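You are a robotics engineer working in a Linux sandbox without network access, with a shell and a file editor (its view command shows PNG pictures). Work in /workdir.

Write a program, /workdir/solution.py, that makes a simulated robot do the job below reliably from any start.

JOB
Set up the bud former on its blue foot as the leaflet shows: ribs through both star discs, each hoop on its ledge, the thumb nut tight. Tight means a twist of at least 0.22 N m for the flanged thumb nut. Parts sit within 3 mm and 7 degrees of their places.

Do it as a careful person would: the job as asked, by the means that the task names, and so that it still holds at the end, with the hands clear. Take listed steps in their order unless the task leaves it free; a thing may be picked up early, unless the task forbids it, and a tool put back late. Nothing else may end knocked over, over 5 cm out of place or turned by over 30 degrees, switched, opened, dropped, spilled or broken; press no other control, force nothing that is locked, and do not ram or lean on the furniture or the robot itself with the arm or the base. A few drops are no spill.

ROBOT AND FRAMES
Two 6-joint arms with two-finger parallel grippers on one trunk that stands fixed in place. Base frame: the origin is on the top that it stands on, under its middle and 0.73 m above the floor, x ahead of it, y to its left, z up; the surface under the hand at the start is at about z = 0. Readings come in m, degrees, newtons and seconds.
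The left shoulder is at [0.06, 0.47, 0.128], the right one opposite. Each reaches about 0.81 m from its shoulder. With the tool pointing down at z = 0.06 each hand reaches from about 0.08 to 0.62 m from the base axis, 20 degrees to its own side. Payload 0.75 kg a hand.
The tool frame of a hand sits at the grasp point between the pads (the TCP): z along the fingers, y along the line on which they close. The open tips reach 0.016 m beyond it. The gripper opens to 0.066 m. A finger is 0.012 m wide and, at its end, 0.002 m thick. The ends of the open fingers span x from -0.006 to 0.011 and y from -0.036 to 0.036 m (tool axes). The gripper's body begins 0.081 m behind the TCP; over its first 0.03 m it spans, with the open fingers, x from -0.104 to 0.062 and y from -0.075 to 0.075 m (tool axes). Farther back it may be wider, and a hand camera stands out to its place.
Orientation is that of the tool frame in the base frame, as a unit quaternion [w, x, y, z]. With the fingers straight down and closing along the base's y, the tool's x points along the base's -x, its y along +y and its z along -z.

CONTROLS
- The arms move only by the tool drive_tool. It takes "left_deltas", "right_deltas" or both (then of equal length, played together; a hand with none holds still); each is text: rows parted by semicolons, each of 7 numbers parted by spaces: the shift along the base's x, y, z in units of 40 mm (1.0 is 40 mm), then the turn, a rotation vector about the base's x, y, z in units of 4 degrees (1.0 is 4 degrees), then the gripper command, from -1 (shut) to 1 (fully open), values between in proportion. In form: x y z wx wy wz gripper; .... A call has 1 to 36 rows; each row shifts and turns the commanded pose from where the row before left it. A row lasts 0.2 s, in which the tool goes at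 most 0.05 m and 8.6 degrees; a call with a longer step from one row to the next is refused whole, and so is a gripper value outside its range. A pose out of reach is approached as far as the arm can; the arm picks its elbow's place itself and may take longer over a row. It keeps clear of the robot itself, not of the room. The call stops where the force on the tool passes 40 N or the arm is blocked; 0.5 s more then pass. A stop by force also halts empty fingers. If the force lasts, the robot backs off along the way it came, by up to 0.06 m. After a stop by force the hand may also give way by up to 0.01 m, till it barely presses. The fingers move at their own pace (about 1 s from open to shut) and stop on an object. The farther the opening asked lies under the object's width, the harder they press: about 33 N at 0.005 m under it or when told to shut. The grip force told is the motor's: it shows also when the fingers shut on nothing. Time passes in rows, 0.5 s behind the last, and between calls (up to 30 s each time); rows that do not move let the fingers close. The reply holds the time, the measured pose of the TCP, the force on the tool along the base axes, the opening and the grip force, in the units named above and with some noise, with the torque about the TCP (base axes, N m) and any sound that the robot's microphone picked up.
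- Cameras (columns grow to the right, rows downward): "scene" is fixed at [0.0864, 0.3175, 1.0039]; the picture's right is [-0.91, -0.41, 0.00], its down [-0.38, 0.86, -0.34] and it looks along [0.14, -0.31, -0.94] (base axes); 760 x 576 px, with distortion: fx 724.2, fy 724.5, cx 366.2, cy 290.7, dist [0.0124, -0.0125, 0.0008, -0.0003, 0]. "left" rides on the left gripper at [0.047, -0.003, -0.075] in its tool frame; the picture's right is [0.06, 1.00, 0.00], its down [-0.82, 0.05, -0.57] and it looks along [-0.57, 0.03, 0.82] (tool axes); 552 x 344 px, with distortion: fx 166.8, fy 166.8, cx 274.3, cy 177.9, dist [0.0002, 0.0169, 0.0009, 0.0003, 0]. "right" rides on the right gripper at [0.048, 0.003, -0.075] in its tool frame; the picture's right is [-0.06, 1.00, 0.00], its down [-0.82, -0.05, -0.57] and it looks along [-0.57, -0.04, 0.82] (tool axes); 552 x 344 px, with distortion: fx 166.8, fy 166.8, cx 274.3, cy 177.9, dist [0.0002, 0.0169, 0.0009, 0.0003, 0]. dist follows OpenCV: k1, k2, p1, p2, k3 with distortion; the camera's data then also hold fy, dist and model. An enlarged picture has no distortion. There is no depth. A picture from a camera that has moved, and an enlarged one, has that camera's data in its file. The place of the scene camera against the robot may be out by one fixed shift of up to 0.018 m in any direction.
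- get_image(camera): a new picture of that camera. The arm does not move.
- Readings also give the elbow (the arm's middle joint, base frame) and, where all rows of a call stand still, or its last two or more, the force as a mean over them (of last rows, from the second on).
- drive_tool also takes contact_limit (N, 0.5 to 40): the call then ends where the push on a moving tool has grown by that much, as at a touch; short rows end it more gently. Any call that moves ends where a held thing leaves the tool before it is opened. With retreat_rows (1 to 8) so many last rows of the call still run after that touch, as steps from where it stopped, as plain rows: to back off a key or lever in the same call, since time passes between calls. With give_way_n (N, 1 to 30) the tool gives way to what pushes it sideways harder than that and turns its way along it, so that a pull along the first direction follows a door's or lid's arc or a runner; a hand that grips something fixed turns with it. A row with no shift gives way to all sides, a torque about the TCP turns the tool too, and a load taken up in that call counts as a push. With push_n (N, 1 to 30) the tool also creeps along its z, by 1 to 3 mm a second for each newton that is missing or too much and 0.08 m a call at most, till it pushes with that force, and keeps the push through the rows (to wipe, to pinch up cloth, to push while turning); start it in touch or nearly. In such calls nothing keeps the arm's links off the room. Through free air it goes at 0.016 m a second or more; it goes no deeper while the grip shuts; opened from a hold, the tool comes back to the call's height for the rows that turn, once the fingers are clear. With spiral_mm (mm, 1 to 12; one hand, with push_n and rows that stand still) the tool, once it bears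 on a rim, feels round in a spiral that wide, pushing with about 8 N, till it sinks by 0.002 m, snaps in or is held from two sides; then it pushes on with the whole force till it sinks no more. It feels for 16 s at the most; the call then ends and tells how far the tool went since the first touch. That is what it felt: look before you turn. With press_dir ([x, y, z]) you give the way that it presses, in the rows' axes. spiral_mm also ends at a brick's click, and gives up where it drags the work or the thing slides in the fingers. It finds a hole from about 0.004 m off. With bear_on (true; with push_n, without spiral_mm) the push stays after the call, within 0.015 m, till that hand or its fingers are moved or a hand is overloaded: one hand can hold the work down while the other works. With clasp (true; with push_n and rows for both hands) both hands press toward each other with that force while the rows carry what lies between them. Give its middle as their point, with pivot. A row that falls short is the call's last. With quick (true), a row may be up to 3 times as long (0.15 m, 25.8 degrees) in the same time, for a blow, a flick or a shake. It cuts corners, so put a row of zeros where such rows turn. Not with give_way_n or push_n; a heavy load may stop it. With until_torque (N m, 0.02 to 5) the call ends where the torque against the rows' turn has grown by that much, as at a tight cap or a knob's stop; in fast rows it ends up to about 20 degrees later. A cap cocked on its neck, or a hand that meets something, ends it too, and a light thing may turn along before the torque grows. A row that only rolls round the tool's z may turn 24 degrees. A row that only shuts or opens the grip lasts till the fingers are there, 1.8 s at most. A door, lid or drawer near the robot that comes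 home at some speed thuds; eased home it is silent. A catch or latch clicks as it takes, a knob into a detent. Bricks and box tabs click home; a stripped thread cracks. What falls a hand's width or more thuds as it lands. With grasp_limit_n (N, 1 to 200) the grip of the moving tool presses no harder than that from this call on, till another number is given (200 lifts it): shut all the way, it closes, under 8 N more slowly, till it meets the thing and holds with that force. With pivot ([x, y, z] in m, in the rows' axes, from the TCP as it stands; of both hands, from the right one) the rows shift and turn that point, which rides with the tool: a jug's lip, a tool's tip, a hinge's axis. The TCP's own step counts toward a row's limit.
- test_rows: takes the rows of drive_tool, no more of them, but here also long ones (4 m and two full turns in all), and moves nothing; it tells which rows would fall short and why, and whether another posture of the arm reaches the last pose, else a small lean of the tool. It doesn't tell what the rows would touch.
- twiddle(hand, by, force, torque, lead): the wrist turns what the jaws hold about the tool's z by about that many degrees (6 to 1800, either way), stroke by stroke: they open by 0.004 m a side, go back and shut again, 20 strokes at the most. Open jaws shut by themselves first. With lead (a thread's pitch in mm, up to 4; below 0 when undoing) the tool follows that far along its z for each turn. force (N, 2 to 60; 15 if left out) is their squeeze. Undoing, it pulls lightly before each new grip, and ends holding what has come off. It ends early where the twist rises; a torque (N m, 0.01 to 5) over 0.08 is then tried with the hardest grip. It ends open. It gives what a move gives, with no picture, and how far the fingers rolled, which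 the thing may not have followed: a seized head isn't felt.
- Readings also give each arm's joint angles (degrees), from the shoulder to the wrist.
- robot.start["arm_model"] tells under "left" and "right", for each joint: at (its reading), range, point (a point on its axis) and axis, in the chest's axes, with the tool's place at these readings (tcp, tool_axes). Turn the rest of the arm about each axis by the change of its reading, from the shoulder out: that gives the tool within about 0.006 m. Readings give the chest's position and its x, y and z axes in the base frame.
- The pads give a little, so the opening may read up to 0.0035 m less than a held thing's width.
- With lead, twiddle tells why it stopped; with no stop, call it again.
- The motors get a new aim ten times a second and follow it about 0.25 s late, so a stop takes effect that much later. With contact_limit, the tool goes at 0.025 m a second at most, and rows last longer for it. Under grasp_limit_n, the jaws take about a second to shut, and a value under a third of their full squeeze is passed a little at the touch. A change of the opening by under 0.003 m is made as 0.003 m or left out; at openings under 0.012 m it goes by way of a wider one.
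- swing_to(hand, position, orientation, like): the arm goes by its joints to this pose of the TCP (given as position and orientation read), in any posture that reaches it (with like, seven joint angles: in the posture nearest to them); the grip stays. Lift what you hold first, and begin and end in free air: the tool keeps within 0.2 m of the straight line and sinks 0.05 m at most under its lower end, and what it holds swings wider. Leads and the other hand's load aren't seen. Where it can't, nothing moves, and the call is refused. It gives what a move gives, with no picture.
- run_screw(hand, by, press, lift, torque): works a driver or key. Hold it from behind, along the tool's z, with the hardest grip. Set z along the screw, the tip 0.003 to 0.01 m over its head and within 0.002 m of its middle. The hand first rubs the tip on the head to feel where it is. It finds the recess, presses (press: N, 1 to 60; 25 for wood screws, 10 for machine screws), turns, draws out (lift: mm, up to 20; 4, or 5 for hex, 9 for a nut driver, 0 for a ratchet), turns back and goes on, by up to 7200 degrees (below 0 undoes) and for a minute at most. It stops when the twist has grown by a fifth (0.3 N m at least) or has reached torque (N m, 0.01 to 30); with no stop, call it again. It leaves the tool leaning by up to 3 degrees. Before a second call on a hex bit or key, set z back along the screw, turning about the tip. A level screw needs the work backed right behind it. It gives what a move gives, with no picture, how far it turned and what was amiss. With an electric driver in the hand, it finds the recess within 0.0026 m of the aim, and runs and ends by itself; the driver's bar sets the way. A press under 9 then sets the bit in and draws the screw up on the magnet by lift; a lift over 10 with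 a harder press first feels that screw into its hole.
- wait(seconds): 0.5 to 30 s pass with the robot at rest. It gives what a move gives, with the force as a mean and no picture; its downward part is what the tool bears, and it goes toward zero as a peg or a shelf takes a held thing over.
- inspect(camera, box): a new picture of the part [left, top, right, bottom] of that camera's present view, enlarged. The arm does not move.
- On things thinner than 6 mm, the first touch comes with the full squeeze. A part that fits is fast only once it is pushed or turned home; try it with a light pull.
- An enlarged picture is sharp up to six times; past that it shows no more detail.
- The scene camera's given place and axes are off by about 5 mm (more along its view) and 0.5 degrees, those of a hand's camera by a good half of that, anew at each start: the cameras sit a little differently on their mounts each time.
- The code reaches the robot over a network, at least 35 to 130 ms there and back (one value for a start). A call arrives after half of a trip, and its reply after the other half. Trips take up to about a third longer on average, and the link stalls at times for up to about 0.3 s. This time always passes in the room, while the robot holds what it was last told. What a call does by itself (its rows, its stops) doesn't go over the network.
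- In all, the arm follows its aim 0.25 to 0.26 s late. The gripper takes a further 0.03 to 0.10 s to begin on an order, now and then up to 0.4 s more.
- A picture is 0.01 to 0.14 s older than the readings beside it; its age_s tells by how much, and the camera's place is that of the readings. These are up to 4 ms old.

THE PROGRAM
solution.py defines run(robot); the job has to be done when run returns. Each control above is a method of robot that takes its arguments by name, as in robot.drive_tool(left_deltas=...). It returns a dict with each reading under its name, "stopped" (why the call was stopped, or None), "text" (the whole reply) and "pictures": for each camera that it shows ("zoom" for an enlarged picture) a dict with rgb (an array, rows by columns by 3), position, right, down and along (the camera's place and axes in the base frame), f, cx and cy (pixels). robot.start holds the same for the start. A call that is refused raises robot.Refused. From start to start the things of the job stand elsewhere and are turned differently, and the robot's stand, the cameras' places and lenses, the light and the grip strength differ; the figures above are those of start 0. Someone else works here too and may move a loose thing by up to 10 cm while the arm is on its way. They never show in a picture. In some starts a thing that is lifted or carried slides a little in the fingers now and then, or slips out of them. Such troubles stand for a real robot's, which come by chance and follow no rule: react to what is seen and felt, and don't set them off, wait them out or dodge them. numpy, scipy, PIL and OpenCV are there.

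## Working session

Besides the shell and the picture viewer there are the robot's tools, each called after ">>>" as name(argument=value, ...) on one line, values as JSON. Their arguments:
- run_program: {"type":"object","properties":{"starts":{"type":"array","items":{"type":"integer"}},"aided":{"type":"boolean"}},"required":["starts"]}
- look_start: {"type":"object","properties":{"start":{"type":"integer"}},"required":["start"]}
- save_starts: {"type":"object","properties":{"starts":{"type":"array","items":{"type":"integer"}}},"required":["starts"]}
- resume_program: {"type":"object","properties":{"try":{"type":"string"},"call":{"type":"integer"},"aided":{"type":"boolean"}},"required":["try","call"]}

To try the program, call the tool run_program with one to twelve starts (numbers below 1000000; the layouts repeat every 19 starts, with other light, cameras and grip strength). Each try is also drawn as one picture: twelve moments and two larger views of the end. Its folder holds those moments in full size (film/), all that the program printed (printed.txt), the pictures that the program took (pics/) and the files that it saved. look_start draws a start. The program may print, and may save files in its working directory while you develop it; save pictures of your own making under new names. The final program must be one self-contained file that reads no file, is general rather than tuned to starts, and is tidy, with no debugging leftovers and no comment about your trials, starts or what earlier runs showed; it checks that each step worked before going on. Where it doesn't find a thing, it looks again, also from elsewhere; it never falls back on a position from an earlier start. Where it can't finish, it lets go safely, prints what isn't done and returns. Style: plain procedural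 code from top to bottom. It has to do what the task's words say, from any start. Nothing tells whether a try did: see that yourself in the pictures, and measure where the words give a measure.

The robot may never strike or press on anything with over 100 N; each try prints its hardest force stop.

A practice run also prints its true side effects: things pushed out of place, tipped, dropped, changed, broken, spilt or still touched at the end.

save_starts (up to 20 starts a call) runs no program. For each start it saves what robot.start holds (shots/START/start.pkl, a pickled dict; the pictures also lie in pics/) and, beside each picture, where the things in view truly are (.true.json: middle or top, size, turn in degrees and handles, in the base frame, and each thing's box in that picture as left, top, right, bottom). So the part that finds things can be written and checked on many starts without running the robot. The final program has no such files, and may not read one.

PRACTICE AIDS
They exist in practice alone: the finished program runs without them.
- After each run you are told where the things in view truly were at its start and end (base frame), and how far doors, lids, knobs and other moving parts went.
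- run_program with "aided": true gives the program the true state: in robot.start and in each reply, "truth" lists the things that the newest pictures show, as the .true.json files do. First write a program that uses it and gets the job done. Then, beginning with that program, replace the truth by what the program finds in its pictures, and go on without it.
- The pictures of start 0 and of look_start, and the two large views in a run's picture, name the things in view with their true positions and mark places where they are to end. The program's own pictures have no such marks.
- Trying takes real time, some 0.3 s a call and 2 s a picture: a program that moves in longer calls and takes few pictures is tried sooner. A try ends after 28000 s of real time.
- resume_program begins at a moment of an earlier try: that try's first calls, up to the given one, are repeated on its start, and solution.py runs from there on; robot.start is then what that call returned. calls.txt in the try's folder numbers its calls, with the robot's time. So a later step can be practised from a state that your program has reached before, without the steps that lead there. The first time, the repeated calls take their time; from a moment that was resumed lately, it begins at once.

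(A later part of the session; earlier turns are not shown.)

View /workdir/runs/057_start201/film.png

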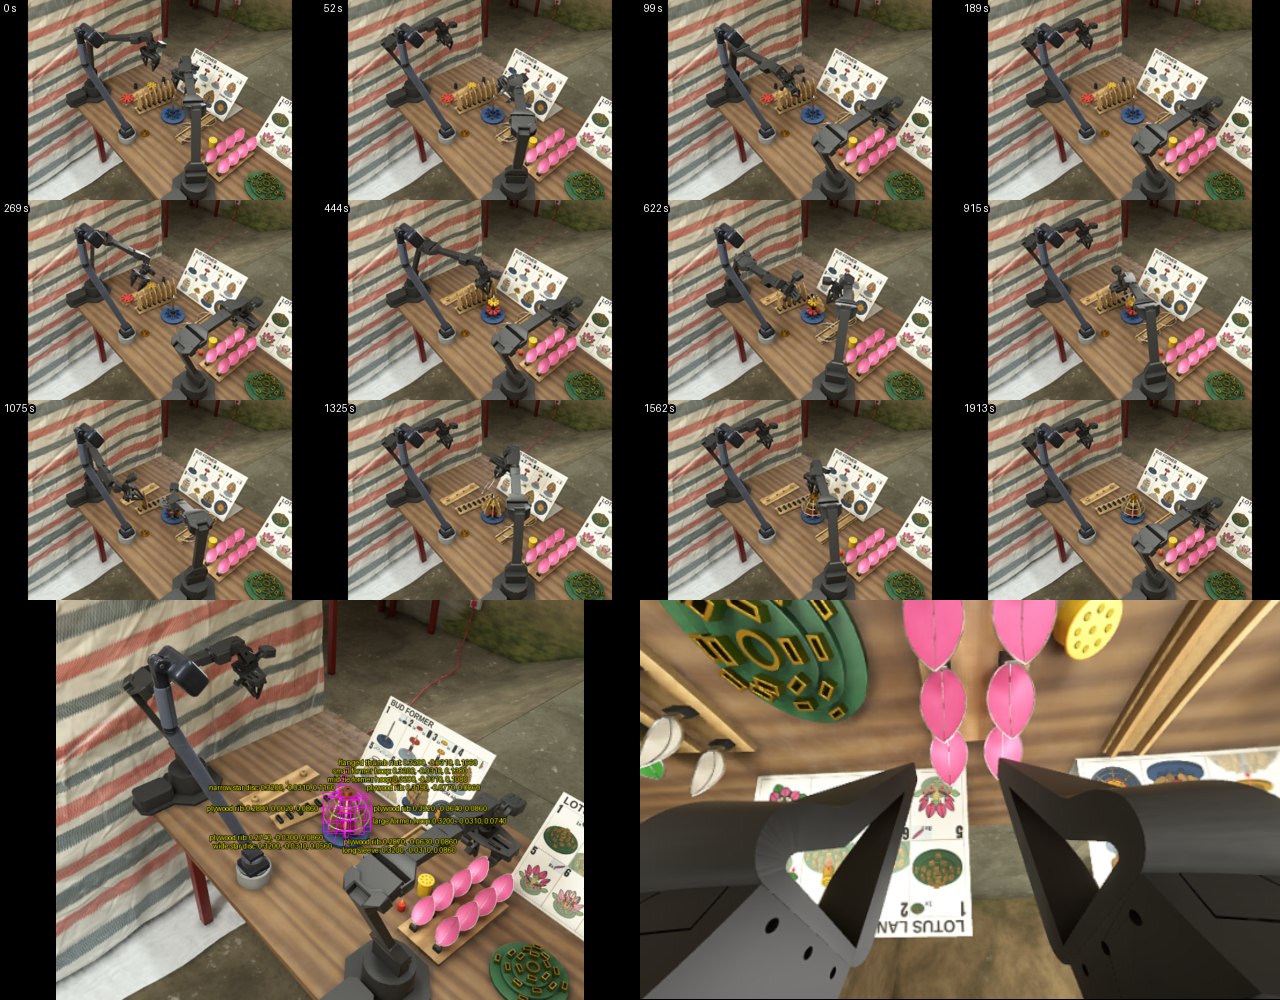

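View /workdir/runs/057_start207/film.png

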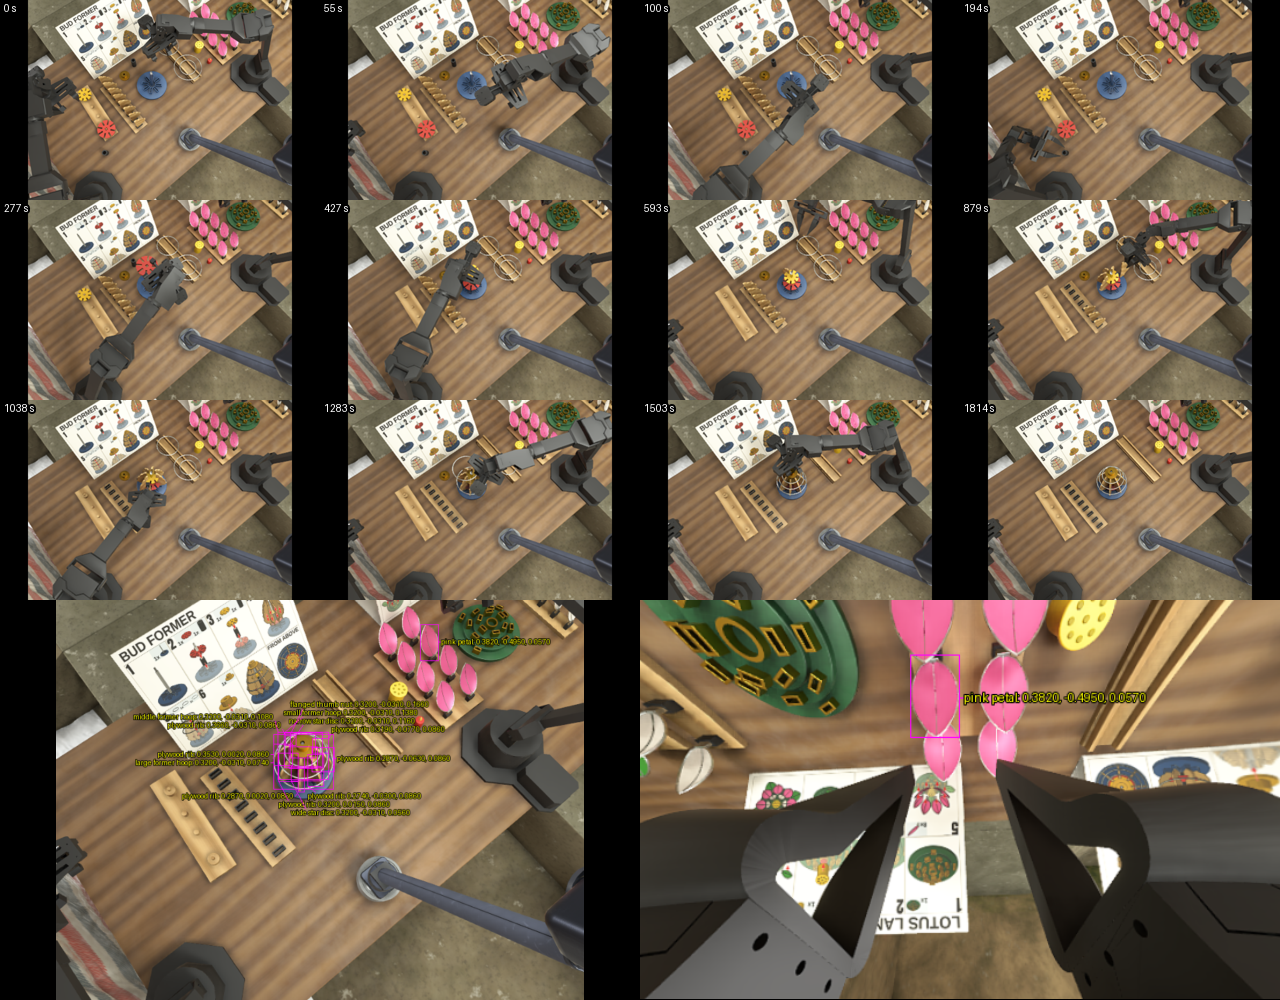

